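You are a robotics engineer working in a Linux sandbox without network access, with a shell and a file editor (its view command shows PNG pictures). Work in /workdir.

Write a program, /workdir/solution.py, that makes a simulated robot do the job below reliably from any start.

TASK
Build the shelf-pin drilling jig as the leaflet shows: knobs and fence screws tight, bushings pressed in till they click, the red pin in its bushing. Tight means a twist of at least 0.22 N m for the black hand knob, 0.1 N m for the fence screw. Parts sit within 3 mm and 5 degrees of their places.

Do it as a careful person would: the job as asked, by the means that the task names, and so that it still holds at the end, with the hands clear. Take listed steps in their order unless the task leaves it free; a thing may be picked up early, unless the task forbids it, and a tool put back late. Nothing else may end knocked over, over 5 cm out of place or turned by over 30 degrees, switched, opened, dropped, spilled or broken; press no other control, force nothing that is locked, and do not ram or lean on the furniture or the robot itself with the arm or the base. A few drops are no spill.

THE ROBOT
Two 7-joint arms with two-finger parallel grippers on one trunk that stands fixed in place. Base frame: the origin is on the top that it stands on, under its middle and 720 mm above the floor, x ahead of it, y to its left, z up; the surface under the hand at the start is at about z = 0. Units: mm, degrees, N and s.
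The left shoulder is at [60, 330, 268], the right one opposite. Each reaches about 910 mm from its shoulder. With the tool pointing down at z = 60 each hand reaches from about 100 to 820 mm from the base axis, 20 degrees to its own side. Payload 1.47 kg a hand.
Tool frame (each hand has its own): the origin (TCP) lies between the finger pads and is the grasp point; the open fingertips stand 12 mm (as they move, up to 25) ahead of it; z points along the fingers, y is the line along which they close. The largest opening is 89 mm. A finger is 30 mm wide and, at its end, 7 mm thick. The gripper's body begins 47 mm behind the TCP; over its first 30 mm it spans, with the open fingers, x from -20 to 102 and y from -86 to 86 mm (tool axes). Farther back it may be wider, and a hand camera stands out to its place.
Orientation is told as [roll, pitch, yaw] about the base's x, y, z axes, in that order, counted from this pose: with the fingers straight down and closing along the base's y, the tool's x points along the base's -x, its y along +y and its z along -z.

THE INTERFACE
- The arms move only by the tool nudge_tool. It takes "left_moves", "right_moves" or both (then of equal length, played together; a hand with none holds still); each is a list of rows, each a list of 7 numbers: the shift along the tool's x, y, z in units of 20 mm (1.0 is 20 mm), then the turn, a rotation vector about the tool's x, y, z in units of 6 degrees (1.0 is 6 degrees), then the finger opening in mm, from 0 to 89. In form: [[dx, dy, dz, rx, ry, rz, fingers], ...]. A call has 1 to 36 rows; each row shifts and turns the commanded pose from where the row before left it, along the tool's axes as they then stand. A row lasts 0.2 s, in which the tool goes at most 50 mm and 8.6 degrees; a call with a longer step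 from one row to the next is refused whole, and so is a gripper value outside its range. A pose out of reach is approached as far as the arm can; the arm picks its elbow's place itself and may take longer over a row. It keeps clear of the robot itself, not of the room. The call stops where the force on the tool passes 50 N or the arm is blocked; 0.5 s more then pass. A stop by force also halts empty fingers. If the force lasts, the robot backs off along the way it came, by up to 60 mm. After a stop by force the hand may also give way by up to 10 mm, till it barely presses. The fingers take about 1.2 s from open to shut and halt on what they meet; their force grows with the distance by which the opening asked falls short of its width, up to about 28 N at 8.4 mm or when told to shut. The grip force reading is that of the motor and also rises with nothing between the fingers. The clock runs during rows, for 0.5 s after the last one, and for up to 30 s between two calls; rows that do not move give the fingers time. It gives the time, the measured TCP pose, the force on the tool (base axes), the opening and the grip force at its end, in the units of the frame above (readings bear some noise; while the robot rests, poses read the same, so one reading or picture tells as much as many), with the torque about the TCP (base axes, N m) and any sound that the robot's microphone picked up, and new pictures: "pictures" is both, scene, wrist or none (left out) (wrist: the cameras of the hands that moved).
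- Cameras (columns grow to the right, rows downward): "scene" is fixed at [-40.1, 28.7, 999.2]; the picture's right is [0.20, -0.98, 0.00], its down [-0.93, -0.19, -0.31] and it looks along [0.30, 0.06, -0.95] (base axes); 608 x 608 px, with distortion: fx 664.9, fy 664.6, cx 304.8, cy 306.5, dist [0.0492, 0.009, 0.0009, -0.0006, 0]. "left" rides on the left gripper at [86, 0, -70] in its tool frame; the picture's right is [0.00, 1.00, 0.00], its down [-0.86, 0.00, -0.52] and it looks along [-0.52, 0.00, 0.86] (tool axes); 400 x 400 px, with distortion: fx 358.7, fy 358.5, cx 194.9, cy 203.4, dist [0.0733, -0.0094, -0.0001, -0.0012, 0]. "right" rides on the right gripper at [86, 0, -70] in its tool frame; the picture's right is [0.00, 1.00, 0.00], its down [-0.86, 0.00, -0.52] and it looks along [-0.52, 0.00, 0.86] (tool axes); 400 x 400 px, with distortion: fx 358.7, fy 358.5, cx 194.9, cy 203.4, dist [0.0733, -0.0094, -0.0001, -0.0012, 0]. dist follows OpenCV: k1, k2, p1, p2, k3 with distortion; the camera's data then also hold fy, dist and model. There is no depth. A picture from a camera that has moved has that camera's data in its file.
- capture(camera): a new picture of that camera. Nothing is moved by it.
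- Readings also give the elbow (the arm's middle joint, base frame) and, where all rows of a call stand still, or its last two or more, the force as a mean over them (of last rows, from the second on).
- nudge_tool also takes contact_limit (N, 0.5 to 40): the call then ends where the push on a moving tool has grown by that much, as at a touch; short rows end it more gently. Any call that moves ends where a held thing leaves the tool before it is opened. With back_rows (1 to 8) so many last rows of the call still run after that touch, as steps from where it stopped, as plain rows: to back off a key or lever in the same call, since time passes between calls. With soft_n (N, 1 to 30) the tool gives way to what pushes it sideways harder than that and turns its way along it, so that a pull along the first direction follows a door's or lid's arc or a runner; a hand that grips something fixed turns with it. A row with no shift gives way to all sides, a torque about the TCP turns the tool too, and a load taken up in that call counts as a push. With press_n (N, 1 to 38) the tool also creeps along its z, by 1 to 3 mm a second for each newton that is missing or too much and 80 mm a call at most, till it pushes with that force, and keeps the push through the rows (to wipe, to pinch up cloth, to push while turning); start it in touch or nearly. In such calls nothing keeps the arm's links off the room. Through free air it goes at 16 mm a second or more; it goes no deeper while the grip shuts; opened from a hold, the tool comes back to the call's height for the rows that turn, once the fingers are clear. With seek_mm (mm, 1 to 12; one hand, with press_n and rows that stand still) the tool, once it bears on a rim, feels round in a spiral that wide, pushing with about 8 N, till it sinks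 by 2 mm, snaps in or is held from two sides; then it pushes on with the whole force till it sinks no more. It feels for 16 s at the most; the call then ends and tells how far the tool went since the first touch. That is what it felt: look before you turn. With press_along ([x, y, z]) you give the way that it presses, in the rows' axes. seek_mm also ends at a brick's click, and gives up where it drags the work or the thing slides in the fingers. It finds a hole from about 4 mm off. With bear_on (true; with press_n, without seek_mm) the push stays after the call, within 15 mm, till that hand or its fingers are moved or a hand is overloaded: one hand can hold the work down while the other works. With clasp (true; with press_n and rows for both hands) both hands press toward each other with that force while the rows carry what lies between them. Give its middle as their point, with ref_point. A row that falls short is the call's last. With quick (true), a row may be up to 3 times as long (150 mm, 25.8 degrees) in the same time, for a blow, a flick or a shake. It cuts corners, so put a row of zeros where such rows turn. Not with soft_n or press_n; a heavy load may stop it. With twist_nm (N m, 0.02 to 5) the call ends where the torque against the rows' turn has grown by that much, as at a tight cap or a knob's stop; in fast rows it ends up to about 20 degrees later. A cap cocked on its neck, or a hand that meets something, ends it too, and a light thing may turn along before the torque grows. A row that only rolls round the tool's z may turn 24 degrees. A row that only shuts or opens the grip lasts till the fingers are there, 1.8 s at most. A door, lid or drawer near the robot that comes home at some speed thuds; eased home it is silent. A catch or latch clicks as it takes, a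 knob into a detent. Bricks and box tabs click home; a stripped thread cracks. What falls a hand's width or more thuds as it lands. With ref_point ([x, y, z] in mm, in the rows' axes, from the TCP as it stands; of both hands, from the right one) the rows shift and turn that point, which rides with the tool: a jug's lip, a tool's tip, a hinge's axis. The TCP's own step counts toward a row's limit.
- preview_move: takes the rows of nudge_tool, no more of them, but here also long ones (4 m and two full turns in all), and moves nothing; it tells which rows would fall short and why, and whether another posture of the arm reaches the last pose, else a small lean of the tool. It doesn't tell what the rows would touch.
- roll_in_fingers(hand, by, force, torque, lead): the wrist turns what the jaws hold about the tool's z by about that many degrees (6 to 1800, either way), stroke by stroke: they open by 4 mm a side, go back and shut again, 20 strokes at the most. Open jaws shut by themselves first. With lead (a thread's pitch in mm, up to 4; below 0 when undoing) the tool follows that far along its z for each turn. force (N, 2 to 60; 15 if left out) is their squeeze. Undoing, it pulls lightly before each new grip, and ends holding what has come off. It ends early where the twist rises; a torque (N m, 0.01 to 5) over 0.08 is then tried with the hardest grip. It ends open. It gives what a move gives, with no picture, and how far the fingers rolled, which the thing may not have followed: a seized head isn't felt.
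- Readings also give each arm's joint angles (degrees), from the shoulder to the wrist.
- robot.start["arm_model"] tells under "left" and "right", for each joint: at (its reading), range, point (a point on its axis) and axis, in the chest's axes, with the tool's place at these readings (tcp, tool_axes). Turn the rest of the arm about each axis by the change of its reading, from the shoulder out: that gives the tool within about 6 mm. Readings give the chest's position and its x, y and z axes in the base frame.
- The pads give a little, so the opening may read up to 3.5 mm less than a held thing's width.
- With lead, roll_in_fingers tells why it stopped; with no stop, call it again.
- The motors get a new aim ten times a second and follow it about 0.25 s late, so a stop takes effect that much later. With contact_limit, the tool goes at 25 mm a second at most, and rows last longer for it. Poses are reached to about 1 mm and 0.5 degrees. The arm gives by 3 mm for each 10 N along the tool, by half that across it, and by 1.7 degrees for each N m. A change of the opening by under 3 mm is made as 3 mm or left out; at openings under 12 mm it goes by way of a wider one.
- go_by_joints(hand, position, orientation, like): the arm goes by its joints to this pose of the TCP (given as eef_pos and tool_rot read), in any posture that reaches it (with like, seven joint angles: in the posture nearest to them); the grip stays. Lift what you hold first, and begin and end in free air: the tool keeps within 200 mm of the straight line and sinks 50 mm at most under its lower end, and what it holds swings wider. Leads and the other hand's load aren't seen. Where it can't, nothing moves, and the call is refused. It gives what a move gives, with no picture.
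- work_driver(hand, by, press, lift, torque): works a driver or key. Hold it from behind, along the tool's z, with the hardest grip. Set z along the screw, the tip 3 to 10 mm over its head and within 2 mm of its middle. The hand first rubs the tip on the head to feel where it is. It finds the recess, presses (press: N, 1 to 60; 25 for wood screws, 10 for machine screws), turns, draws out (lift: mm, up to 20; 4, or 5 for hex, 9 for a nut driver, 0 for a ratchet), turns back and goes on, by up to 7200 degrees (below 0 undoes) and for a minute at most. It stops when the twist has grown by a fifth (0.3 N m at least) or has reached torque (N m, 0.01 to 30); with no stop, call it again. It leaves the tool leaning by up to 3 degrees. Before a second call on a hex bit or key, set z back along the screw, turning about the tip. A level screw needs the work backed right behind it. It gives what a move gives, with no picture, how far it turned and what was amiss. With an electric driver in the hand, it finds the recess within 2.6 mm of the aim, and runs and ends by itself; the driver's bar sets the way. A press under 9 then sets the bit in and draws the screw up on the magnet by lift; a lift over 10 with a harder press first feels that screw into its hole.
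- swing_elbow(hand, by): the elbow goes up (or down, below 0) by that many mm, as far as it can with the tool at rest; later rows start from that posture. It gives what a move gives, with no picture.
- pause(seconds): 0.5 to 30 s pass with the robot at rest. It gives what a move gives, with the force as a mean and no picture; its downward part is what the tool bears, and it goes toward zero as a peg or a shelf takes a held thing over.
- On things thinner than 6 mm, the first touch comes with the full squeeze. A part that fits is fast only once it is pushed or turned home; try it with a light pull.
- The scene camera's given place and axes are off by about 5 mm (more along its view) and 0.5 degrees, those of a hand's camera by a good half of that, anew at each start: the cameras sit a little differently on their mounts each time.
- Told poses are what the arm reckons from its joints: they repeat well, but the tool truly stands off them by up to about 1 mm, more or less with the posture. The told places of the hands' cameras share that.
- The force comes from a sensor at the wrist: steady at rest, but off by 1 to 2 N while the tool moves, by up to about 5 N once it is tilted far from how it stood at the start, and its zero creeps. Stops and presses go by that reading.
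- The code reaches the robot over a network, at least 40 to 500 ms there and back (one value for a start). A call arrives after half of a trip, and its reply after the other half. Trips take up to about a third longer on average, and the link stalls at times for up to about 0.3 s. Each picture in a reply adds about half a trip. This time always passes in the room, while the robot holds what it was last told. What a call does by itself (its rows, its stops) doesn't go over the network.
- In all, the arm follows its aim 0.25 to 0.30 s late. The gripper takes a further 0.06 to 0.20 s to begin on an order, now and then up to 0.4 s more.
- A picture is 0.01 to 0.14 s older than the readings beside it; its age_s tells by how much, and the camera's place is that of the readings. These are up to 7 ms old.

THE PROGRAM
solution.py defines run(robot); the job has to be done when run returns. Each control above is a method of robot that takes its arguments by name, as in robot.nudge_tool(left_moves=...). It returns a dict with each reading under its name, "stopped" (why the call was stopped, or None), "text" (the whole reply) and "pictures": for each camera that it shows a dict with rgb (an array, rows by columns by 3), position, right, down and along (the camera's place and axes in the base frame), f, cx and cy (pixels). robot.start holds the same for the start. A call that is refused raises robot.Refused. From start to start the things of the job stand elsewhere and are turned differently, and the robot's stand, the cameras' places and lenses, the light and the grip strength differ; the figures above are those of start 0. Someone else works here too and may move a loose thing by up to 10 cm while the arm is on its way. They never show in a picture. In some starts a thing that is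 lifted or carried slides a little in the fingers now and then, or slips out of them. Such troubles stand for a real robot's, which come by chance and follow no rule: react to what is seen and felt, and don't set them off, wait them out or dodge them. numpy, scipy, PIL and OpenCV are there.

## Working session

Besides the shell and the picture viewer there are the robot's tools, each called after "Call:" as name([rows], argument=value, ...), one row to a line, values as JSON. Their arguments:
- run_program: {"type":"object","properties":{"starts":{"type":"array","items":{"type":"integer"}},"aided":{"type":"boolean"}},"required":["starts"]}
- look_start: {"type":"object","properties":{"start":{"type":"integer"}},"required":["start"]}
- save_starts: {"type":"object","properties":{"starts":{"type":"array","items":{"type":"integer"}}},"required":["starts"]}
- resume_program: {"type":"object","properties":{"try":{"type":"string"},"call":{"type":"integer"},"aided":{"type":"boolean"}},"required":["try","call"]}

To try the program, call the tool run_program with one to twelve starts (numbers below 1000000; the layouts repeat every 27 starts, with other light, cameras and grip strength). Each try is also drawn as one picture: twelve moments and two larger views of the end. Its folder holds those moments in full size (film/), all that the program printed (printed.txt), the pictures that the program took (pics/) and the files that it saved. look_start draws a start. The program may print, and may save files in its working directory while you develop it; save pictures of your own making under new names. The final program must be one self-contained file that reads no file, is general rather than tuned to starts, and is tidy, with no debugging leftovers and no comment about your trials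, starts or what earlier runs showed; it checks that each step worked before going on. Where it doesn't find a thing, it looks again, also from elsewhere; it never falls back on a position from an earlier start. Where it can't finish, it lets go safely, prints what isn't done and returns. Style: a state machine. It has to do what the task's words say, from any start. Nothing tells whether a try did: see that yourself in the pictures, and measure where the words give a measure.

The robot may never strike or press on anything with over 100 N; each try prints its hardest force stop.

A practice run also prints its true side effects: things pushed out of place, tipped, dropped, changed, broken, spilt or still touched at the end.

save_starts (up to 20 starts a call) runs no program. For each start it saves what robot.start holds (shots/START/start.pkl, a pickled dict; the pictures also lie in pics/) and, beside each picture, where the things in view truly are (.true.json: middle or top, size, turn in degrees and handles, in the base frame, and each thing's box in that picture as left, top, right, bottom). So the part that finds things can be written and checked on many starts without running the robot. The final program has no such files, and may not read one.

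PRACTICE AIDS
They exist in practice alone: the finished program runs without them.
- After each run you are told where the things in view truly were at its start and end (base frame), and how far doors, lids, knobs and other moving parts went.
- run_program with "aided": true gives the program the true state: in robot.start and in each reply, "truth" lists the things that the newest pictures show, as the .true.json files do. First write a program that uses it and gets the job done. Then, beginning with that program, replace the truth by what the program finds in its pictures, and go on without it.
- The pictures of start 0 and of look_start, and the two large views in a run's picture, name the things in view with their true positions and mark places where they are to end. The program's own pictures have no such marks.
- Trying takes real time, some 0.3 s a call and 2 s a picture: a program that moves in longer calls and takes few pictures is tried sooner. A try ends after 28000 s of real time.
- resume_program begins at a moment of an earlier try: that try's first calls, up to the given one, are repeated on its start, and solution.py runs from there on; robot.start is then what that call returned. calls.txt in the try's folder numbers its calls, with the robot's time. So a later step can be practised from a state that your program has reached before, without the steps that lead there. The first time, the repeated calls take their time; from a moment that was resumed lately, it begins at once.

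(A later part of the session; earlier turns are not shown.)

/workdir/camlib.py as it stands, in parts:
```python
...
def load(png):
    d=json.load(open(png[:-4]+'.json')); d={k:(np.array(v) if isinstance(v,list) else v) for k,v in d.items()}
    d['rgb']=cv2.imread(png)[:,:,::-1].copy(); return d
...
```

Call:
run_program(starts=[3,4,5,9,14,21], aided=true)

```text
start 3: the program crashed; ended at 121 s after 99 calls; force stops 0; side effects: none; picture: runs/021_start3/film.png
truly, at the start (base frame, mm): jig base middle [270.0, 60.0, 37.0], turned -90.0 degrees; guide bar middle [374.0, 69.0, 9.0], turned -91.0 degrees; jig fence middle [440.0, 74.0, 10.0], turned -89.0 degrees; jig spacer middle [424.0, 213.0, 10.0], turned -83.0 degrees; fender washer middle [269.0, -166.0, 25.0], turned -85.0 degrees; jig spacer middle [354.0, 388.0, 10.0], turned -85.0 degrees; fender washer middle [269.0, -220.0, 24.0], turned -87.0 degrees; index pin middle [306.0, -245.0, 26.0], turned -90.0 degrees; drill bushing middle [254.0, 365.0, 21.0], turned -90.0 degrees; drill bushing middle [254.0, 315.0, 21.0], turned -90.0 degrees; drill bushing middle [254.0, 265.0, 21.0], turned -90.0 degrees; drill bushing middle [306.0, 365.0, 21.0], turned -90.0 degrees; drill bushing middle [306.0, 315.0, 21.0], turned -90.0 degrees; drill bushing middle [306.0, 265.0, 21.0], turned -90.0 degrees; black hand knob middle [405.0, 279.0, 11.0], turned -81.0 degrees; fence screw middle [306.0, -145.0, 21.0], turned -90.0 degrees
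truly, at the end (base frame, mm): jig base middle [270.0, 60.0, 37.0], turned -90.0 degrees; guide bar middle [374.0, 69.0, 9.0], turned -91.0 degrees; jig fence middle [440.0, 74.0, 10.0], turned -89.0 degrees; jig spacer middle [424.0, 213.0, 10.0], turned -83.0 degrees; fender washer middle [269.0, -166.0, 25.0], turned -85.0 degrees; jig spacer middle [354.0, 388.0, 10.0], turned -85.0 degrees; fender washer middle [269.0, -220.0, 24.0], turned -87.0 degrees; index pin middle [306.0, -245.0, 26.0], turned -90.0 degrees; drill bushing middle [254.0, 365.0, 21.0], turned -90.0 degrees; drill bushing middle [254.0, 315.0, 21.0], turned -90.0 degrees; drill bushing middle [254.0, 265.0, 21.0], turned -90.0 degrees; drill bushing middle [306.0, 365.0, 21.0], turned -90.0 degrees; drill bushing middle [306.0, 315.0, 21.0], turned -90.0 degrees; drill bushing middle [306.0, 265.0, 21.0], turned -90.0 degrees; black hand knob middle [405.0, 279.0, 11.0], turned -81.0 degrees; fence screw middle [306.0, -145.0, 21.0], turned -90.0 degrees
 -118.0  
  95.9 r stud: [245.2, 185.3, 149.6] [-0.2, 0.2, 0.2] F [0.8, 0.4, -0.3] T [-0.05, 0.11, 0.01] w 23.5 0.0 j7 -107.5  
  98.2 r stud: [245.8, -64.6, 149.7] [-0.1, 0.3, 0.1] F [0.4, 0.4, -0.5] T [-0.06, 0.06, 0.01] w 23.5 0.1 j7 -126.0  
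  99.7 r washer: [252.8, -164.7, 100.1] [0.1, 0.1, 0.2] F [0.2, 0.2, 0.0] T [-0.02, 0.04, 0.01] w 39.7 0.0 j7 -136.0  
 100.9 r washer: [252.5, -224.2, 100.3] [0.1, 0.1, 0.2] F [0.3, 0.7, -0.3] T [-0.08, 0.05, 0.02] w 39.7 0.0 j7 -143.7  
 102.2 r small: [305.0, -244.9, 109.9] [0.1, 0.1, 0.2] F [0.5, 0.4, -0.1] T [-0.07, 0.08, 0.01] w 29.7 0.0 j7 -150.8  
 103.5 r small: [305.6, -194.5, 110.1] [0.0, 0.1, 0.2] F [0.5, 0.5, 0.0] T [-0.06, 0.07, 0.01] w 29.7 0.1 j7 -144.5  
 104.8 r small: [305.3, -144.0, 109.9] [0.0, 0.1, 0.2] F [0.6, 0.2, -0.3] T [-0.02, 0.09, 0.01] w 29.7 0.0 j7 -139.2  
 105.9 r go: [252.4, -139.7, 129.5] [0.0, -0.1, 0.2] F [0.0, 0.5, -0.7] T [-0.07, 0.01, 0.02] w 29.7 0.1 j7 -132.8  
 108.5 r washer: [252.9, -194.4, 130.2] [0.2, -0.1, -70.0] F [0.4, 0.6, -0.1] T [-0.09, 0.05, 0.01] w 39.7 0.0 j7 -78.0  
 110.8 r go: [269.2, 60.9, 150.3] [-0.2, -0.1, -89.9] F [0.3, 0.3, -0.4] T [-0.04, 0.03, 0.01] w 39.7 0.1 j7 -27.9  
 112.2 r guide bar: [373.5, 69.5, 200.9] [-0.2, -0.1, -89.9] F [0.2, 0.6, -0.2] T [-0.08, 0.04, 0.01] w 54.3 0.1 j7 -35.0  
 113.7 r guide bar: [373.3, 69.2, 110.2] [-0.2, -0.1, -89.9] F [0.2, 0.7, 0.4] T [-0.11, 0.03, 0.0] w 54.3 0.1 j7 -31.8  
 115.0 r go: [372.4, 69.3, 201.0] [-0.1, 0.0, -89.9] F [0.7, 0.6, -0.7] T [-0.09, 0.12, 0.01] w 54.3 0.1 j7 -34.9  
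 116.2 r jig fence: [439.5, 74.0, 200.2] [-0.2, -0.1, -89.9] F [0.9, 0.6, -0.1] T [-0.08, 0.15, 0.01] w 54.3 0.0 j7 -38.0  
 117.6 r jig fence: [439.0, 74.2, 110.5] [-0.2, -0.1, -89.9] F [0.1, 0.4, -0.2] T [-0.06, 0.02, 0.01] w 54.3 0.0 j7 -35.7  
 118.9 r go: [439.1, 74.3, 200.8] [-0.2, 0.0, -89.9] F [-0.1, 0.4, -0.1] T [-0.05, -0.02, 0.01] w 54.3 0.1 j7 -37.9  
 120.8 r go: [319.2, -0.1, 320.8] [-0.1, 0.0, -90.0] F [0.2, 0.2, -0.4] T [-0.03, 0.03, 0.01] w 54.3 0.1 j7 -42.9  
Traceback (most recent call last):
  File "solution.py", line 40, in run
    look(R,'driver',[*at('orange electric screwdriver')[0],300],-90,g=70)
                      ~~~~~~~~~~~~~~~~~~~~~~~~~~~~~~~~~^^^
IndexError: list index out of range

start 4: the program crashed; ended at 127 s after 103 calls; force stops 0; side effects: none; picture: runs/021_start4/film.png
truly, at the start (base frame, mm): jig base middle [220.0, 10.0, 37.0], turned -90.0 degrees; guide bar middle [332.0, -21.0, 9.0], turned -95.0 degrees; jig fence middle [397.0, 8.0, 10.0], turned -86.0 degrees; jig spacer middle [308.0, 206.0, 10.0], turned -101.0 degrees; fender washer middle [204.0, -215.0, 29.0], turned -90.0 degrees; jig spacer middle [309.0, 282.0, 10.0], turned -89.0 degrees; fender washer middle [204.0, -274.0, 29.0], turned -89.0 degrees; index pin middle [256.0, -295.0, 26.0], turned -90.0 degrees; drill bushing middle [204.0, 265.0, 21.0], turned -90.0 degrees; drill bushing middle [204.0, 215.0, 21.0], turned -90.0 degrees; drill bushing middle [256.0, 315.0, 21.0], turned -90.0 degrees; drill bushing middle [256.0, 265.0, 21.0], turned -90.0 degrees; drill bushing middle [256.0, 215.0, 21.0], turned -90.0 degrees; black hand knob middle [406.0, 203.0, 11.0], turned -104.0 degrees; fence screw middle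 [256.0, -195.0, 21.0], turned -90.0 degrees; black hand knob middle [283.0, 379.0, 11.0], turned -50.0 degrees
truly, at the end (base frame, mm): jig base middle [220.0, 10.0, 37.0], turned -90.0 degrees; guide bar middle [332.0, -21.0, 9.0], turned -95.0 degrees; jig fence middle [397.0, 8.0, 10.0], turned -86.0 degrees; jig spacer middle [308.0, 206.0, 10.0], turned -101.0 degrees; fender washer middle [204.0, -215.0, 29.0], turned -90.0 degrees; jig spacer middle [309.0, 282.0, 10.0], turned -89.0 degrees; fender washer middle [204.0, -274.0, 29.0], turned -89.0 degrees; index pin middle [256.0, -295.0, 26.0], turned -90.0 degrees; drill bushing middle [204.0, 315.0, 21.0], turned -90.0 degrees; drill bushing middle [204.0, 265.0, 21.0], turned -90.0 degrees; drill bushing middle [204.0, 215.0, 21.0], turned -90.0 degrees; drill bushing middle [256.0, 315.0, 21.0], turned -90.0 degrees; drill bushing middle [256.0, 265.0, 21.0], turned -90.0 degrees; drill bushing middle [256.0, 215.0, 21.0], turned -90.0 degrees; black hand knob middle [406.0, 203.0, 11.0], turned -104.0 degrees; fence screw middle [256.0, -195.0, 21.0], turned -90.0 degrees
7 -118.2  
 100.7 r stud: [196.4, 135.0, 151.3] [0.2, 0.0, 0.0] F [0.4, 0.3, -0.5] T [-0.04, 0.04, 0.0] w 24.1 0.1 j7 -103.6  
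 103.0 r stud: [196.9, -115.8, 150.4] [0.4, 0.1, -0.1] F [0.2, 0.3, -0.4] T [-0.04, 0.02, 0.0] w 24.1 0.0 j7 -128.1  
 104.5 r washer: [203.7, -215.6, 99.9] [0.1, 0.1, 0.0] F [0.1, 0.2, 0.1] T [-0.03, 0.02, -0.01] w 40.0 0.0 j7 -140.1  
 106.0 r washer: [204.0, -257.3, 100.3] [0.2, 0.1, -0.1] F [0.1, 0.1, -0.2] T [-0.02, 0.02, -0.01] w 40.0 0.1 j7 -118.6  
 107.5 r small: [256.5, -277.7, 109.6] [0.0, 0.1, -0.1] F [-0.1, 0.2, -0.5] T [-0.04, -0.01, 0.0] w 30.0 0.1 j7 -122.6  
 108.8 r small: [256.3, -227.4, 110.0] [-0.1, 0.1, 0.0] F [0.1, 0.0, -0.4] T [0.0, 0.01, 0.0] w 30.0 0.0 j7 -111.9  
 110.1 r small: [256.2, -177.6, 109.7] [-0.1, 0.1, -0.1] F [-0.2, 0.1, -0.3] T [-0.01, -0.04, 0.0] w 30.0 0.0 j7 -103.3  
 111.4 r go: [204.3, -172.6, 129.5] [0.0, 0.0, -0.1] F [0.1, 0.0, -0.3] T [0.02, 0.01, -0.01] w 30.0 0.2 j7 -98.3  
 114.0 r washer: [204.2, -228.0, 130.2] [0.2, 0.1, -69.9] F [-0.2, 0.0, -0.4] T [0.0, -0.03, 0.0] w 40.0 0.0 j7 -49.4  
 116.2 r go: [219.2, 27.3, 149.8] [0.1, -0.1, -89.8] F [-0.2, 0.0, -0.6] T [-0.01, -0.04, 0.0] w 40.0 0.0 j7 -19.5  
 117.9 r guide bar: [331.7, -4.2, 201.0] [0.2, 0.0, -89.8] F [-0.2, 0.2, -0.5] T [-0.04, -0.03, -0.01] w 54.8 0.0 j7 -35.6  
 119.5 r guide bar: [331.8, -4.1, 110.4] [0.2, 0.0, -89.8] F [0.1, 0.1, -0.2] T [-0.02, 0.0, 0.0] w 54.8 0.0 j7 -41.1  
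 121.0 r go: [331.7, -4.3, 200.4] [0.2, 0.1, -89.7] F [0.0, 0.2, -0.7] T [-0.03, 0.0, -0.01] w 54.8 0.1 j7 -35.1  
 122.2 r jig fence: [396.9, 25.8, 200.3] [0.1, 0.0, -89.7] F [0.0, -0.3, -0.2] T [0.04, -0.01, -0.01] w 54.8 0.0 j7 -47.4  
 123.7 r jig fence: [396.8, 25.1, 109.8] [0.2, 0.0, -89.8] F [0.0, 0.0, -0.5] T [0.01, -0.01, -0.01] w 54.8 0.0 j7 -53.7  
 125.0 r go: [396.4, 24.6, 200.7] [0.2, 0.1, -89.7] F [-0.5, 0.0, -0.5] T [-0.01, -0.06, -0.01] w 54.8 0.1 j7 -47.3  
 127.4 r go: [269.4, -32.6, 320.4] [0.1, 0.0, -89.7] F [0.1, 0.2, -0.6] T [-0.03, 0.01, -0.01] w 54.8 0.1 j7 -23.8  
Traceback (most recent call last):
  File "solution.py", line 40, in run
    look(R,'driver',[*at('orange electric screwdriver')[0],300],-90,g=70)
                      ~~~~~~~~~~~~~~~~~~~~~~~~~~~~~~~~~^^^
IndexError: list index out of range

start 5: the program crashed; ended at 141 s after 99 calls; force stops 0; side effects: none; picture: runs/021_start5/film.png
truly, at the start (base frame, mm): jig base middle [270.0, 60.0, 37.0], turned -90.0 degrees; guide bar middle [380.0, 44.0, 9.0], turned -95.0 degrees; jig fence middle [443.0, 30.0, 10.0], turned -90.0 degrees; jig spacer middle [365.0, 285.0, 10.0], turned -86.0 degrees; fender washer middle [268.0, -183.0, 19.0], turned -83.0 degrees; jig spacer middle [372.0, 380.0, 10.0], turned -69.0 degrees; fender washer middle [254.0, -225.0, 29.0], turned -90.0 degrees; index pin middle [306.0, -245.0, 26.0], turned -90.0 degrees; drill bushing middle [254.0, 365.0, 21.0], turned -90.0 degrees; drill bushing middle [254.0, 315.0, 21.0], turned -90.0 degrees; drill bushing middle [254.0, 265.0, 21.0], turned -90.0 degrees; drill bushing middle [306.0, 365.0, 21.0], turned -90.0 degrees; drill bushing middle [306.0, 315.0, 21.0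], turned -90.0 degrees; drill bushing middle [306.0, 265.0, 21.0], turned -90.0 degrees; black hand knob middle [428.0, 290.0, 11.0], turned -97.0 degrees; fence screw middle [306.0, -145.0, 21.0], turned -90.0 degrees
truly, at the end (base frame, mm): jig base middle [270.0, 60.0, 37.0], turned -90.0 degrees; guide bar middle [380.0, 44.0, 9.0], turned -95.0 degrees; jig fence middle [443.0, 30.0, 10.0], turned -90.0 degrees; jig spacer middle [365.0, 285.0, 10.0], turned -86.0 degrees; fender washer middle [268.0, -183.0, 19.0], turned -83.0 degrees; jig spacer middle [372.0, 380.0, 10.0], turned -69.0 degrees; fender washer middle [254.0, -225.0, 29.0], turned -90.0 degrees; index pin middle [306.0, -245.0, 26.0], turned -90.0 degrees; drill bushing middle [254.0, 365.0, 21.0], turned -90.0 degrees; drill bushing middle [254.0, 315.0, 21.0], turned -90.0 degrees; drill bushing middle [254.0, 265.0, 21.0], turned -90.0 degrees; drill bushing middle [306.0, 365.0, 21.0], turned -90.0 degrees; drill bushing middle [306.0, 315.0, 21.0], turned -90.0 degrees; drill bushing middle [306.0, 265.0, 21.0], turned -90.0 degrees; black hand knob middle [428.0, 290.0, 11.0], turned -97.0 degrees; fence screw middle [306.0, -145.0, 21.0], turned -90.0 degrees
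w 19.6 0.0 j7 -117.9  
 110.0 r stud: [245.3, 184.6, 149.7] [-0.1, -0.1, 0.1] F [0.1, 0.2, 0.1] T [-0.02, 0.01, 0.0] w 23.6 0.1 j7 -107.0  
 112.8 r stud: [246.2, -65.5, 149.9] [-0.1, -0.1, 0.1] F [0.2, -0.2, 0.0] T [0.03, 0.02, 0.0] w 23.6 0.0 j7 -125.3  
 114.8 r washer: [252.8, -165.5, 99.9] [-0.1, 0.0, 0.1] F [0.4, -0.1, 0.1] T [0.02, 0.06, 0.0] w 39.6 0.0 j7 -135.2  
 116.5 r washer: [252.9, -224.9, 99.9] [-0.1, -0.1, 0.1] F [0.4, -0.1, 0.1] T [0.01, 0.06, 0.0] w 39.6 0.1 j7 -142.9  
 118.3 r small: [305.3, -245.1, 109.8] [-0.2, 0.0, 0.1] F [0.1, 0.3, -0.2] T [-0.04, 0.01, 0.0] w 29.6 0.2 j7 -150.0  
 120.1 r small: [305.0, -194.8, 109.9] [-0.2, -0.1, 0.1] F [0.2, -0.1, -0.4] T [0.02, 0.02, 0.0] w 29.6 0.1 j7 -143.6  
 121.8 r small: [305.0, -144.3, 109.8] [-0.2, -0.1, 0.1] F [0.2, -0.2, -0.4] T [0.02, 0.03, 0.01] w 29.6 0.1 j7 -138.4  
 123.4 r go: [253.1, -140.3, 130.0] [-0.2, -0.3, 0.1] F [0.3, 0.0, -0.2] T [0.01, 0.05, 0.0] w 29.6 0.0 j7 -132.1  
 126.2 r washer: [253.6, -195.3, 130.6] [0.1, 0.1, -69.8] F [0.5, 0.1, -0.1] T [-0.02, 0.07, 0.0] w 39.6 0.1 j7 -77.9  
 128.8 r go: [268.3, 60.3, 150.3] [-0.1, -0.3, -90.1] F [0.4, 0.0, -0.4] T [0.01, 0.05, 0.0] w 39.6 0.0 j7 -27.5  
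 130.6 r guide bar: [378.8, 44.1, 200.0] [-0.1, -0.2, -90.1] F [0.2, 0.2, 0.0] T [-0.02, 0.02, 0.0] w 54.4 0.0 j7 -38.4  
 132.6 r guide bar: [378.6, 44.1, 110.3] [-0.1, -0.2, -90.1] F [0.6, 0.2, -0.1] T [-0.03, 0.08, 0.0] w 54.4 0.2 j7 -35.5  
 134.4 r go: [378.1, 43.6, 199.7] [-0.1, -0.2, -90.1] F [0.1, 0.1, -0.3] T [-0.03, 0.02, 0.0] w 54.4 0.1 j7 -38.3  
 135.8 r jig fence: [442.1, 29.7, 200.3] [-0.1, -0.2, -90.1] F [0.3, 0.2, -0.1] T [-0.03, 0.04, 0.0] w 54.4 0.2 j7 -43.3  
 137.7 r jig fence: [441.8, 30.4, 110.4] [-0.1, -0.2, -90.1] F [0.1, 0.1, -0.2] T [-0.02, 0.02, 0.0] w 54.4 0.1 j7 -41.0  
 139.5 r go: [441.2, 29.2, 200.2] [0.0, -0.1, -90.1] F [0.4, 0.1, 0.1] T [-0.01, 0.06, 0.0] w 54.4 0.0 j7 -43.2  
 141.3 r go: [318.7, -0.0, 320.1] [0.1, 0.0, -90.1] F [0.2, 0.2, -0.2] T [-0.01, 0.04, 0.01] w 54.4 0.1 j7 -42.1  
Traceback (most recent call last):
  File "solution.py", line 40, in run
    look(R,'driver',[*at('orange electric screwdriver')[0],300],-90,g=70)
                      ~~~~~~~~~~~~~~~~~~~~~~~~~~~~~~~~~^^^
IndexError: list index out of range

start 9: the program crashed; ended at 128 s after 99 calls; force stops 0; side effects: none; picture: runs/021_start9/film.png
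truly, at the start (base frame, mm): jig base middle [270.0, 60.0, 37.0], turned -90.0 degrees; guide bar middle [383.0, 44.0, 9.0], turned -95.0 degrees; jig fence middle [446.0, 93.0, 10.0], turned -91.0 degrees; jig spacer middle [365.0, 237.0, 10.0], turned -91.0 degrees; fender washer middle [252.0, -150.0, 24.0], turned -92.0 degrees; jig spacer middle [383.0, 370.0, 10.0], turned -89.0 degrees; fender washer middle [260.0, -240.0, 24.0], turned -85.0 degrees; index pin middle [306.0, -245.0, 26.0], turned -90.0 degrees; drill bushing middle [254.0, 365.0, 21.0], turned -90.0 degrees; drill bushing middle [254.0, 315.0, 21.0], turned -90.0 degrees; drill bushing middle [254.0, 265.0, 21.0], turned -90.0 degrees; drill bushing middle [306.0, 365.0, 21.0], turned -90.0 degrees; drill bushing middle [306.0, 315.0, 21.0], turned -90.0 degrees; drill bushing middle [306.0, 265.0, 21.0], turned -90.0 degrees; black hand knob middle [354.0, 319.0, 11.0], turned -87.0 degrees; fence screw middle [306.0, -145.0, 21.0], turned -90.0 degrees
truly, at the end (base frame, mm): jig base middle [270.0, 60.0, 37.0], turned -90.0 degrees; guide bar middle [383.0, 44.0, 9.0], turned -95.0 degrees; jig fence middle [446.0, 93.0, 10.0], turned -91.0 degrees; jig spacer middle [365.0, 237.0, 10.0], turned -91.0 degrees; fender washer middle [252.0, -150.0, 24.0], turned -92.0 degrees; jig spacer middle [383.0, 370.0, 10.0], turned -89.0 degrees; fender washer middle [260.0, -240.0, 24.0], turned -85.0 degrees; index pin middle [306.0, -245.0, 26.0], turned -90.0 degrees; drill bushing middle [254.0, 365.0, 21.0], turned -90.0 degrees; drill bushing middle [254.0, 315.0, 21.0], turned -90.0 degrees; drill bushing middle [254.0, 265.0, 21.0], turned -90.0 degrees; drill bushing middle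 [306.0, 365.0, 21.0], turned -90.0 degrees; drill bushing middle [306.0, 315.0, 21.0], turned -90.0 degrees; drill bushing middle [306.0, 265.0, 21.0], turned -90.0 degrees; black hand knob middle [354.0, 319.0, 11.0], turned -87.0 degrees; fence screw middle [306.0, -145.0, 21.0], turned -90.0 degrees
0.08, 0.0] w 19.9 0.0 j7 -117.8  
  99.3 r stud: [245.9, 183.6, 150.1] [-0.1, 0.0, 0.1] F [0.5, -0.7, -0.2] T [0.11, 0.09, 0.0] w 24.1 0.0 j7 -106.8  
 101.7 r stud: [246.2, -66.5, 150.4] [0.0, 0.0, 0.1] F [0.5, -0.2, -0.2] T [0.02, 0.08, 0.01] w 24.1 0.1 j7 -126.4  
 103.3 r washer: [253.6, -166.0, 100.2] [0.0, 0.0, 0.1] F [0.4, -0.6, -0.1] T [0.09, 0.06, 0.0] w 39.9 0.1 j7 -136.6  
 104.6 r washer: [254.3, -226.0, 100.2] [0.0, 0.0, 0.1] F [0.7, -0.6, -0.1] T [0.08, 0.11, 0.0] w 39.9 0.0 j7 -144.5  
 106.8 r small: [304.9, -245.1, 110.2] [-0.1, 0.0, 0.1] F [0.5, -0.5, 0.0] T [0.06, 0.08, 0.01] w 30.1 0.1 j7 -151.1  
 108.3 r small: [305.2, -195.4, 110.1] [-0.1, 0.0, 0.1] F [0.6, -0.5, -0.2] T [0.06, 0.09, 0.0] w 30.1 0.1 j7 -144.8  
 110.5 r small: [305.8, -145.7, 110.2] [0.0, 0.0, 0.1] F [0.6, -0.6, -0.2] T [0.08, 0.1, 0.0] w 30.1 0.0 j7 -139.6  
 111.7 r go: [253.5, -141.3, 130.1] [-0.1, -0.2, 0.1] F [0.4, -0.6, -0.2] T [0.09, 0.06, 0.0] w 30.1 0.0 j7 -133.4  
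 114.3 r washer: [253.9, -196.4, 130.2] [0.2, 0.2, -70.0] F [0.5, 0.0, -0.1] T [0.01, 0.08, 0.01] w 39.9 0.0 j7 -79.9  
 116.5 r go: [269.1, 59.8, 150.7] [0.2, -0.1, -89.9] F [0.4, 0.2, -0.2] T [-0.01, 0.08, 0.01] w 39.9 0.0 j7 -27.7  
 119.0 r guide bar: [381.5, 43.7, 200.5] [0.2, 0.0, -89.9] F [0.5, -0.3, -0.1] T [0.04, 0.09, 0.0] w 54.9 0.0 j7 -38.4  
 120.5 r guide bar: [381.2, 43.4, 110.0] [0.2, 0.0, -89.9] F [0.4, -0.3, 0.0] T [0.05, 0.07, 0.0] w 54.9 0.1 j7 -34.9  
 121.9 r go: [380.8, 43.3, 200.0] [0.3, 0.0, -89.9] F [0.0, -0.5, -0.7] T [0.08, 0.0, 0.0] w 54.9 0.0 j7 -38.4  
 123.2 r jig fence: [444.8, 92.0, 199.7] [0.1, -0.1, -89.9] F [0.5, -0.5, -0.4] T [0.07, 0.08, 0.02] w 54.9 0.1 j7 -36.0  
 124.7 r jig fence: [444.5, 92.4, 110.3] [0.2, 0.0, -89.9] F [0.4, -0.3, -0.3] T [0.04, 0.06, 0.01] w 54.9 0.1 j7 -33.8  
 126.1 r go: [444.2, 91.9, 200.3] [0.2, 0.0, -89.9] F [0.0, -0.3, -0.4] T [0.04, 0.01, 0.0] w 54.9 0.1 j7 -36.0  
 127.7 r go: [318.4, -0.6, 319.6] [0.4, 0.1, -89.9] F [0.5, -0.4, -0.2] T [0.05, 0.08, 0.0] w 54.9 0.0 j7 -43.0  
Traceback (most recent call last):
  File "solution.py", line 40, in run
    look(R,'driver',[*at('orange electric screwdriver')[0],300],-90,g=70)
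                      ~~~~~~~~~~~~~~~~~~~~~~~~~~~~~~~~~^^^
IndexError: list index out of range

start 14: the program crashed; ended at 163 s after 99 calls; force stops 0; side effects: none; picture: runs/021_start14/film.png
truly, at the start (base frame, mm): jig base middle [270.0, 60.0, 37.0], turned -90.0 degrees; guide bar middle [378.0, 57.0, 9.0], turned -95.0 degrees; jig fence middle [455.0, 54.0, 10.0], turned -95.0 degrees; jig spacer middle [352.0, 242.0, 10.0], turned -87.0 degrees; fender washer middle [267.0, -185.0, 19.0], turned -94.0 degrees; jig spacer middle [367.0, 397.0, 10.0], turned -93.0 degrees; fender washer middle [254.0, -225.0, 29.0], turned -90.0 degrees; index pin middle [306.0, -245.0, 26.0], turned -90.0 degrees; drill bushing middle [254.0, 365.0, 21.0], turned -90.0 degrees; drill bushing middle [254.0, 315.0, 21.0], turned -90.0 degrees; drill bushing middle [254.0, 265.0, 21.0], turned -90.0 degrees; drill bushing middle [306.0, 365.0, 21.0], turned -90.0 degrees; drill bushing middle [306.0, 315.0, 21.0], turned -90.0 degrees; drill bushing middle [306.0, 265.0, 21.0], turned -90.0 degrees; black hand knob middle [456.0, 188.0, 11.0], turned -88.0 degrees; fence screw middle [306.0, -145.0, 21.0], turned -90.0 degrees
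truly, at the end (base frame, mm): jig base middle [270.0, 60.0, 37.0], turned -90.0 degrees; guide bar middle [378.0, 57.0, 9.0], turned -95.0 degrees; jig fence middle [455.0, 54.0, 10.0], turned -95.0 degrees; jig spacer middle [352.0, 242.0, 10.0], turned -87.0 degrees; fender washer middle [267.0, -185.0, 19.0], turned -94.0 degrees; jig spacer middle [367.0, 397.0, 10.0], turned -93.0 degrees; fender washer middle [254.0, -225.0, 29.0], turned -90.0 degrees; index pin middle [306.0, -245.0, 26.0], turned -90.0 degrees; drill bushing middle [254.0, 365.0, 21.0], turned -90.0 degrees; drill bushing middle [254.0, 315.0, 21.0], turned -90.0 degrees; drill bushing middle [254.0, 265.0, 21.0], turned -90.0 degrees; drill bushing middle [306.0, 365.0, 21.0], turned -90.0 degrees; drill bushing middle [306.0, 315.0, 21.0], turned -90.0 degrees; drill bushing middle [306.0, 265.0, 21.0], turned -90.0 degrees; black hand knob middle [456.0, 188.0, 11.0], turned -88.0 degrees; fence screw middle [306.0, -145.0, 21.0], turned -90.0 degrees
 j7 -117.5  
 126.2 r stud: [245.9, 184.5, 149.9] [-0.1, 0.0, 0.2] F [0.1, -0.1, -0.1] T [0.01, 0.01, -0.01] w 23.5 0.0 j7 -105.1  
 129.3 r stud: [246.0, -65.6, 150.0] [0.1, 0.0, 0.1] F [0.1, 0.3, -0.2] T [-0.05, 0.02, -0.02] w 23.5 0.1 j7 -129.6  
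 131.5 r washer: [253.2, -164.8, 100.1] [0.1, 0.0, 0.1] F [0.0, -0.1, -0.1] T [0.01, -0.01, -0.01] w 39.7 0.1 j7 -140.7  
 133.7 r washer: [253.3, -224.8, 99.8] [0.1, 0.0, 0.1] F [0.3, 0.1, -0.1] T [-0.02, 0.05, 0.0] w 39.7 0.0 j7 -148.6  
 135.9 r small: [306.0, -245.5, 110.1] [0.0, 0.0, 0.1] F [0.2, 0.1, -0.1] T [-0.02, 0.04, 0.0] w 29.7 0.0 j7 -155.3  
 138.1 r small: [305.3, -195.2, 109.5] [-0.1, 0.0, 0.2] F [0.1, 0.0, -0.2] T [0.0, 0.02, -0.01] w 29.7 0.0 j7 -148.5  
 140.3 r small: [305.9, -144.4, 109.6] [0.0, 0.0, 0.2] F [-0.1, -0.1, -0.1] T [0.01, -0.01, -0.02] w 29.7 0.0 j7 -142.5  
 142.2 r go: [253.4, -140.4, 129.9] [0.0, -0.2, 0.2] F [0.3, -0.2, -0.4] T [0.01, 0.05, 0.0] w 29.7 0.1 j7 -137.0  
 145.1 r washer: [253.6, -195.0, 129.8] [-0.2, 0.3, -69.8] F [-0.1, -0.1, -0.2] T [0.0, 0.0, -0.02] w 39.7 0.1 j7 -83.7  
 148.2 r go: [269.1, 60.4, 150.7] [0.0, 0.1, -90.0] F [0.3, 0.1, -0.1] T [-0.02, 0.05, -0.01] w 39.7 0.1 j7 -27.7  
 149.9 r guide bar: [378.0, 56.4, 200.9] [0.0, 0.2, -90.0] F [0.0, 0.2, -0.1] T [-0.05, 0.0, -0.01] w 54.3 0.0 j7 -35.7  
 152.2 r guide bar: [376.5, 57.1, 111.0] [0.0, 0.2, -90.0] F [0.3, 0.1, -0.2] T [-0.03, 0.05, -0.01] w 54.3 0.1 j7 -31.1  
 154.4 r go: [376.5, 56.7, 200.2] [0.1, 0.2, -90.0] F [0.2, -0.1, -0.5] T [0.01, 0.02, -0.02] w 54.3 0.0 j7 -35.6  
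 155.9 r jig fence: [454.3, 54.0, 200.3] [0.0, 0.2, -90.0] F [0.2, 0.0, -0.1] T [0.0, 0.04, -0.01] w 54.3 0.0 j7 -38.9  
 158.5 r jig fence: [454.0, 54.0, 110.2] [0.0, 0.2, -90.0] F [-0.2, 0.0, -0.1] T [-0.01, -0.02, -0.02] w 54.3 0.1 j7 -36.0  
 160.6 r go: [454.3, 54.0, 200.4] [0.1, 0.2, -90.0] F [0.5, -0.4, -0.2] T [0.04, 0.08, -0.01] w 54.3 0.1 j7 -38.9  
 162.6 r go: [319.7, -0.6, 320.3] [0.2, 0.3, -90.0] F [0.2, 0.1, 0.0] T [-0.02, 0.04, -0.01] w 54.3 0.0 j7 -44.7  
Traceback (most recent call last):
  File "solution.py", line 40, in run
    look(R,'driver',[*at('orange electric screwdriver')[0],300],-90,g=70)
                      ~~~~~~~~~~~~~~~~~~~~~~~~~~~~~~~~~^^^
IndexError: list index out of range

start 21: the program crashed; ended at 128 s after 99 calls; force stops 0; side effects: none; picture: runs/021_start21/film.png
truly, at the start (base frame, mm): jig base middle [270.0, 60.0, 37.0], turned -90.0 degrees; guide bar middle [372.0, 86.0, 9.0], turned -93.0 degrees; jig fence middle [443.0, 52.0, 10.0], turned -89.0 degrees; jig spacer middle [348.0, 279.0, 10.0], turned -82.0 degrees; fender washer middle [254.0, -182.0, 24.0], turned -98.0 degrees; jig spacer middle [369.0, 364.0, 10.0], turned -104.0 degrees; fender washer middle [254.0, -225.0, 29.0], turned -90.0 degrees; index pin middle [306.0, -245.0, 26.0], turned -90.0 degrees; drill bushing middle [254.0, 365.0, 21.0], turned -90.0 degrees; drill bushing middle [254.0, 315.0, 21.0], turned -90.0 degrees; drill bushing middle [254.0, 265.0, 21.0], turned -90.0 degrees; drill bushing middle [306.0, 365.0, 21.0], turned -90.0 degrees; drill bushing middle [306.0, 315.0, 21.0], turned -90.0 degrees; drill bushing middle [306.0, 265.0, 21.0], turned -90.0 degrees; black hand knob middle [411.0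, 275.0, 11.0], turned -69.0 degrees; fence screw middle [306.0, -145.0, 21.0], turned -90.0 degrees
truly, at the end (base frame, mm): jig base middle [270.0, 60.0, 37.0], turned -90.0 degrees; guide bar middle [372.0, 86.0, 9.0], turned -93.0 degrees; jig fence middle [443.0, 52.0, 10.0], turned -89.0 degrees; jig spacer middle [348.0, 279.0, 10.0], turned -82.0 degrees; fender washer middle [254.0, -182.0, 24.0], turned -98.0 degrees; jig spacer middle [369.0, 364.0, 10.0], turned -104.0 degrees; fender washer middle [254.0, -225.0, 29.0], turned -90.0 degrees; index pin middle [306.0, -245.0, 26.0], turned -90.0 degrees; drill bushing middle [254.0, 365.0, 21.0], turned -90.0 degrees; drill bushing middle [254.0, 315.0, 21.0], turned -90.0 degrees; drill bushing middle [254.0, 265.0, 21.0], turned -90.0 degrees; drill bushing middle [306.0, 365.0, 21.0], turned -90.0 degrees; drill bushing middle [306.0, 315.0, 21.0], turned -90.0 degrees; drill bushing middle [306.0, 265.0, 21.0], turned -90.0 degrees; black hand knob middle [411.0, 275.0, 11.0], turned -69.0 degrees; fence screw middle [306.0, -145.0, 21.0], turned -90.0 degrees
j7 -117.8  
 100.8 r stud: [245.4, 184.6, 150.3] [0.0, 0.1, 0.1] F [0.2, -0.3, 0.1] T [0.06, 0.03, 0.02] w 23.9 0.0 j7 -107.1  
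 103.2 r stud: [245.5, -65.6, 149.9] [0.1, 0.1, 0.1] F [0.1, -0.2, 0.1] T [0.04, 0.01, 0.02] w 23.9 0.0 j7 -126.1  
 104.8 r washer: [252.9, -166.1, 99.8] [0.1, 0.1, 0.0] F [-0.1, -0.3, 0.0] T [0.05, -0.01, 0.02] w 40.1 0.0 j7 -136.3  
 106.2 r washer: [253.6, -225.1, 100.3] [0.1, 0.1, 0.0] F [0.1, -0.4, 0.2] T [0.07, 0.01, 0.02] w 40.1 0.1 j7 -144.0  
 107.8 r small: [305.8, -245.3, 110.5] [0.0, 0.1, 0.1] F [-0.4, 0.0, -0.2] T [0.0, -0.06, 0.02] w 30.0 0.1 j7 -150.9  
 109.2 r small: [304.6, -195.3, 110.4] [0.0, 0.0, 0.1] F [-0.3, -0.5, 0.2] T [0.07, -0.04, 0.02] w 30.0 0.1 j7 -144.5  
 110.6 r small: [305.2, -144.9, 109.9] [0.0, 0.1, 0.1] F [-0.2, -0.2, 0.1] T [0.04, -0.04, 0.01] w 30.0 0.0 j7 -139.3  
 111.8 r go: [252.7, -140.6, 130.3] [0.0, -0.1, 0.1] F [-0.3, -0.2, 0.2] T [0.04, -0.03, 0.02] w 30.0 0.1 j7 -133.0  
 114.5 r washer: [253.4, -195.4, 130.4] [0.1, -0.1, -69.9] F [0.0, -0.3, -0.2] T [0.05, 0.0, 0.02] w 40.1 0.1 j7 -79.2  
 116.7 r go: [268.9, 59.8, 150.8] [-0.3, -0.2, -90.0] F [-0.1, -0.3, -0.2] T [0.06, -0.02, 0.02] w 40.1 0.1 j7 -27.9  
 118.3 r guide bar: [370.8, 85.9, 200.5] [-0.2, -0.1, -90.0] F [-0.3, -0.2, 0.0] T [0.03, -0.05, 0.01] w 54.7 0.1 j7 -32.6  
 119.9 r guide bar: [370.6, 85.6, 110.6] [-0.1, 0.0, -90.0] F [0.1, -0.3, 0.0] T [0.06, 0.01, 0.01] w 54.7 0.0 j7 -29.5  
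 121.3 r go: [370.3, 85.4, 200.6] [0.0, 0.0, -89.9] F [0.1, -0.5, -0.2] T [0.07, 0.01, 0.02] w 54.7 0.0 j7 -32.7  
 123.3 r jig fence: [440.6, 52.4, 200.3] [-0.1, 0.0, -89.9] F [0.0, -0.2, -0.1] T [0.04, 0.0, 0.02] w 54.7 0.0 j7 -40.2  
 125.0 r jig fence: [441.1, 52.3, 110.2] [-0.1, 0.0, -90.0] F [-0.2, -0.2, 0.0] T [0.04, -0.04, 0.03] w 54.7 0.0 j7 -37.7  
 126.5 r go: [441.1, 52.3, 201.1] [0.0, 0.0, -90.0] F [-0.2, -0.2, -0.3] T [0.03, -0.04, 0.02] w 54.7 0.2 j7 -40.2  
 128.3 r go: [318.0, 0.3, 320.2] [0.0, 0.0, -90.0] F [-0.1, -0.3, -0.3] T [0.05, -0.02, 0.04] w 54.7 0.0 j7 -42.8  
Traceback (most recent call last):
  File "solution.py", line 40, in run
    look(R,'driver',[*at('orange electric screwdriver')[0],300],-90,g=70)
                      ~~~~~~~~~~~~~~~~~~~~~~~~~~~~~~~~~^^^
IndexError: list index out of range
```

```bash
cd /workdir; ls runs | tail -6
```

```text
021_start14
021_start21
021_start3
021_start4
021_start5
021_start9
```

```bash
cd /workdir && cat runs/021_start3/pics/$(ls runs/021_start3/pics | grep 'left.json' | sed -n 3p); echo; ls runs/021_start3/pics | head -12; grep -n "washer" runs/021_start4/printed.txt | cut -c1-250; cat > corpus.py <<'EOF'
import glob,re,os,json,pickle,numpy as np
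from camlib import load
from scipy.spatial.transform import Rotation as Rot
DOWN=np.diag([-1.,1.,-1.])
def build(run):
    lines=[l for l in open(run+'/printed.txt') if re.match(r'\s*[\d.]+ [lr] ',l) and ' go:' not in l]
    pics=[f for f in sorted(glob.glob(run+'/pics/*.png')) if not os.path.basename(f).startswith('000')]
    assert len(lines)==len(pics),(len(lines),len(pics))
    out=[]
    for l,f in zip(lines,pics):
        m=re.match(r'\s*[\d.]+ ([lr]) (.*?): (\[.*?\]) (\[.*?\]).* w ([\d.]+)',l)
        out.append(dict(tag=m[2],side={'l':'left','r':'right'}[m[1]],pos=np.array(eval(m[3])),rot=Rot.from_euler('xyz',eval(m[4]),degrees=True).as_matrix()@DOWN,width=float(m[5]),pic=load(f),file=f))
    return out
if __name__=='__main__':
    C={int(r.split('start')[1]):build(r) for r in glob.glob('runs/021_*')}
    pickle.dump(C,open('corpus1.pkl','wb'))
    for s,V in sorted(C.items()):
        for side in('left','right'):
            v=[v for v in V if v['side']==side]
            m=np.array([x['rot'].T@(x['pic']['position']-x['pos']) for x in v]); a=np.array([x['rot'].T@x['pic']['along'] for x in v])
            print(s,side,len(v),m.mean(0).round(2),m.std(0).round(2),a.mean(0).round(4),v[0]['pic']['f'],v[0]['pic']['cx'],v[0]['pic']['cy'],v[0]['pic']['dist'],v[0]['pic']['rgb'].shape)
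EOF
python corpus.py
```

```text
{"position": [299.5, 485.5, 370.1], "right": [1.0, -0.0019, 0.0025], "down": [-0.0029, -0.857, 0.5154], "along": [0.0011, -0.5154, -0.857], "f": 358.7, "cx": 194.9, "cy": 203.4, "fy": 358.5, "dist": [0.0733, -0.0094, -0.0001, -0.0012, 0], "model": "radial", "age_s": 0.021}
000_left.json
000_left.png
000_right.json
000_right.png
000_scene.json
000_scene.png
005_left.json
005_left.png
007_left.json
007_left.png
009_left.json
009_left.png
46: 104.5 r washer: [203.7, -215.6, 99.9] [0.1, 0.1, 0.0] F [0.1, 0.2, 0.1] T [-0.03, 0.02, -0.01] w 40.0 0.0 j7 -140.1  
47: 106.0 r washer: [204.0, -257.3, 100.3] [0.2, 0.1, -0.1] F [0.1, 0.1, -0.2] T [-0.02, 0.02, -0.01] w 40.0 0.1 j7 -118.6  
52: 114.0 r washer: [204.2, -228.0, 130.2] [0.2, 0.1, -69.9] F [-0.2, 0.0, -0.4] T [0.0, -0.03, 0.0] w 40.0 0.0 j7 -49.4  
3 left 20 [ 86.    -0.34 -69.57] [0.35 0.4  0.18] [-5.169e-01 -2.000e-04  8.560e-01] 358.7 194.9 203.4 [ 0.0733 -0.0094 -0.0001 -0.0012  0.    ] (400, 400, 3)
3 right 22 [ 86.64  -0.18 -68.58] [0.61 0.51 0.17] [-5.169e-01  1.000e-04  8.561e-01] 358.7 194.9 203.4 [ 0.0733 -0.0094 -0.0001 -0.0012  0.    ] (400, 400, 3)
4 left 21 [ 86.77   0.11 -69.46] [0.45 0.52 0.15] [-5.164e-01 -3.000e-04  8.563e-01] 358.7 194.9 203.4 [ 0.0733 -0.0094 -0.0001 -0.0012  0.    ] (400, 400, 3)
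4 right 22 [ 85.97   0.54 -68.09] [0.8  0.55 0.16] [-5.17e-01  2.00e-04  8.56e-01] 358.7 194.9 203.4 [ 0.0733 -0.0094 -0.0001 -0.0012  0.    ] (400, 400, 3)
5 left 20 [ 86.67   0.2  -69.57] [0.49 0.53 0.29] [-5.176e-01 -7.000e-04  8.556e-01] 358.7 194.9 203.4 [ 0.0733 -0.0094 -0.0001 -0.0012  0.    ] (400, 400, 3)
5 right 22 [ 85.94   0.45 -68.32] [0.74 0.54 0.18] [-5.166e-01 -8.000e-04  8.562e-01] 358.7 194.9 203.4 [ 0.0733 -0.0094 -0.0001 -0.0012  0.    ] (400, 400, 3)
9 left 20 [ 86.33   0.38 -69.58] [0.41 0.45 0.17] [-5.169e-01  4.000e-04  8.560e-01] 358.7 194.9 203.4 [ 0.0733 -0.0094 -0.0001 -0.0012  0.    ] (400, 400, 3)
9 right 22 [ 85.81  -0.11 -68.63] [0.52 0.57 0.24] [-5.175e-01  2.000e-04  8.557e-01] 358.7 194.9 203.4 [ 0.0733 -0.0094 -0.0001 -0.0012  0.    ] (400, 400, 3)
14 left 20 [ 85.99   0.44 -69.4 ] [0.49 0.52 0.16] [-0.5172  0.0009  0.8559] 358.7 194.9 203.4 [ 0.0733 -0.0094 -0.0001 -0.0012  0.    ] (400, 400, 3)
14 right 22 [ 85.79  -0.52 -68.04] [0.57 0.82 0.22] [-0.5176  0.0009  0.8557] 358.7 194.9 203.4 [ 0.0733 -0.0094 -0.0001 -0.0012  0.    ] (400, 400, 3)
21 left 20 [ 85.77  -0.11 -69.48] [0.48 0.41 0.13] [-5.17e-01 -1.00e-04  8.56e-01] 358.7 194.9 203.4 [ 0.0733 -0.0094 -0.0001 -0.0012  0.    ] (400, 400, 3)
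21 right 22 [ 86.59  -0.5  -68.33] [0.68 0.53 0.21] [-5.172e-01 -1.000e-04  8.559e-01] 358.7 194.9 203.4 [ 0.0733 -0.0094 -0.0001 -0.0012  0.    ] (400, 400, 3)
```

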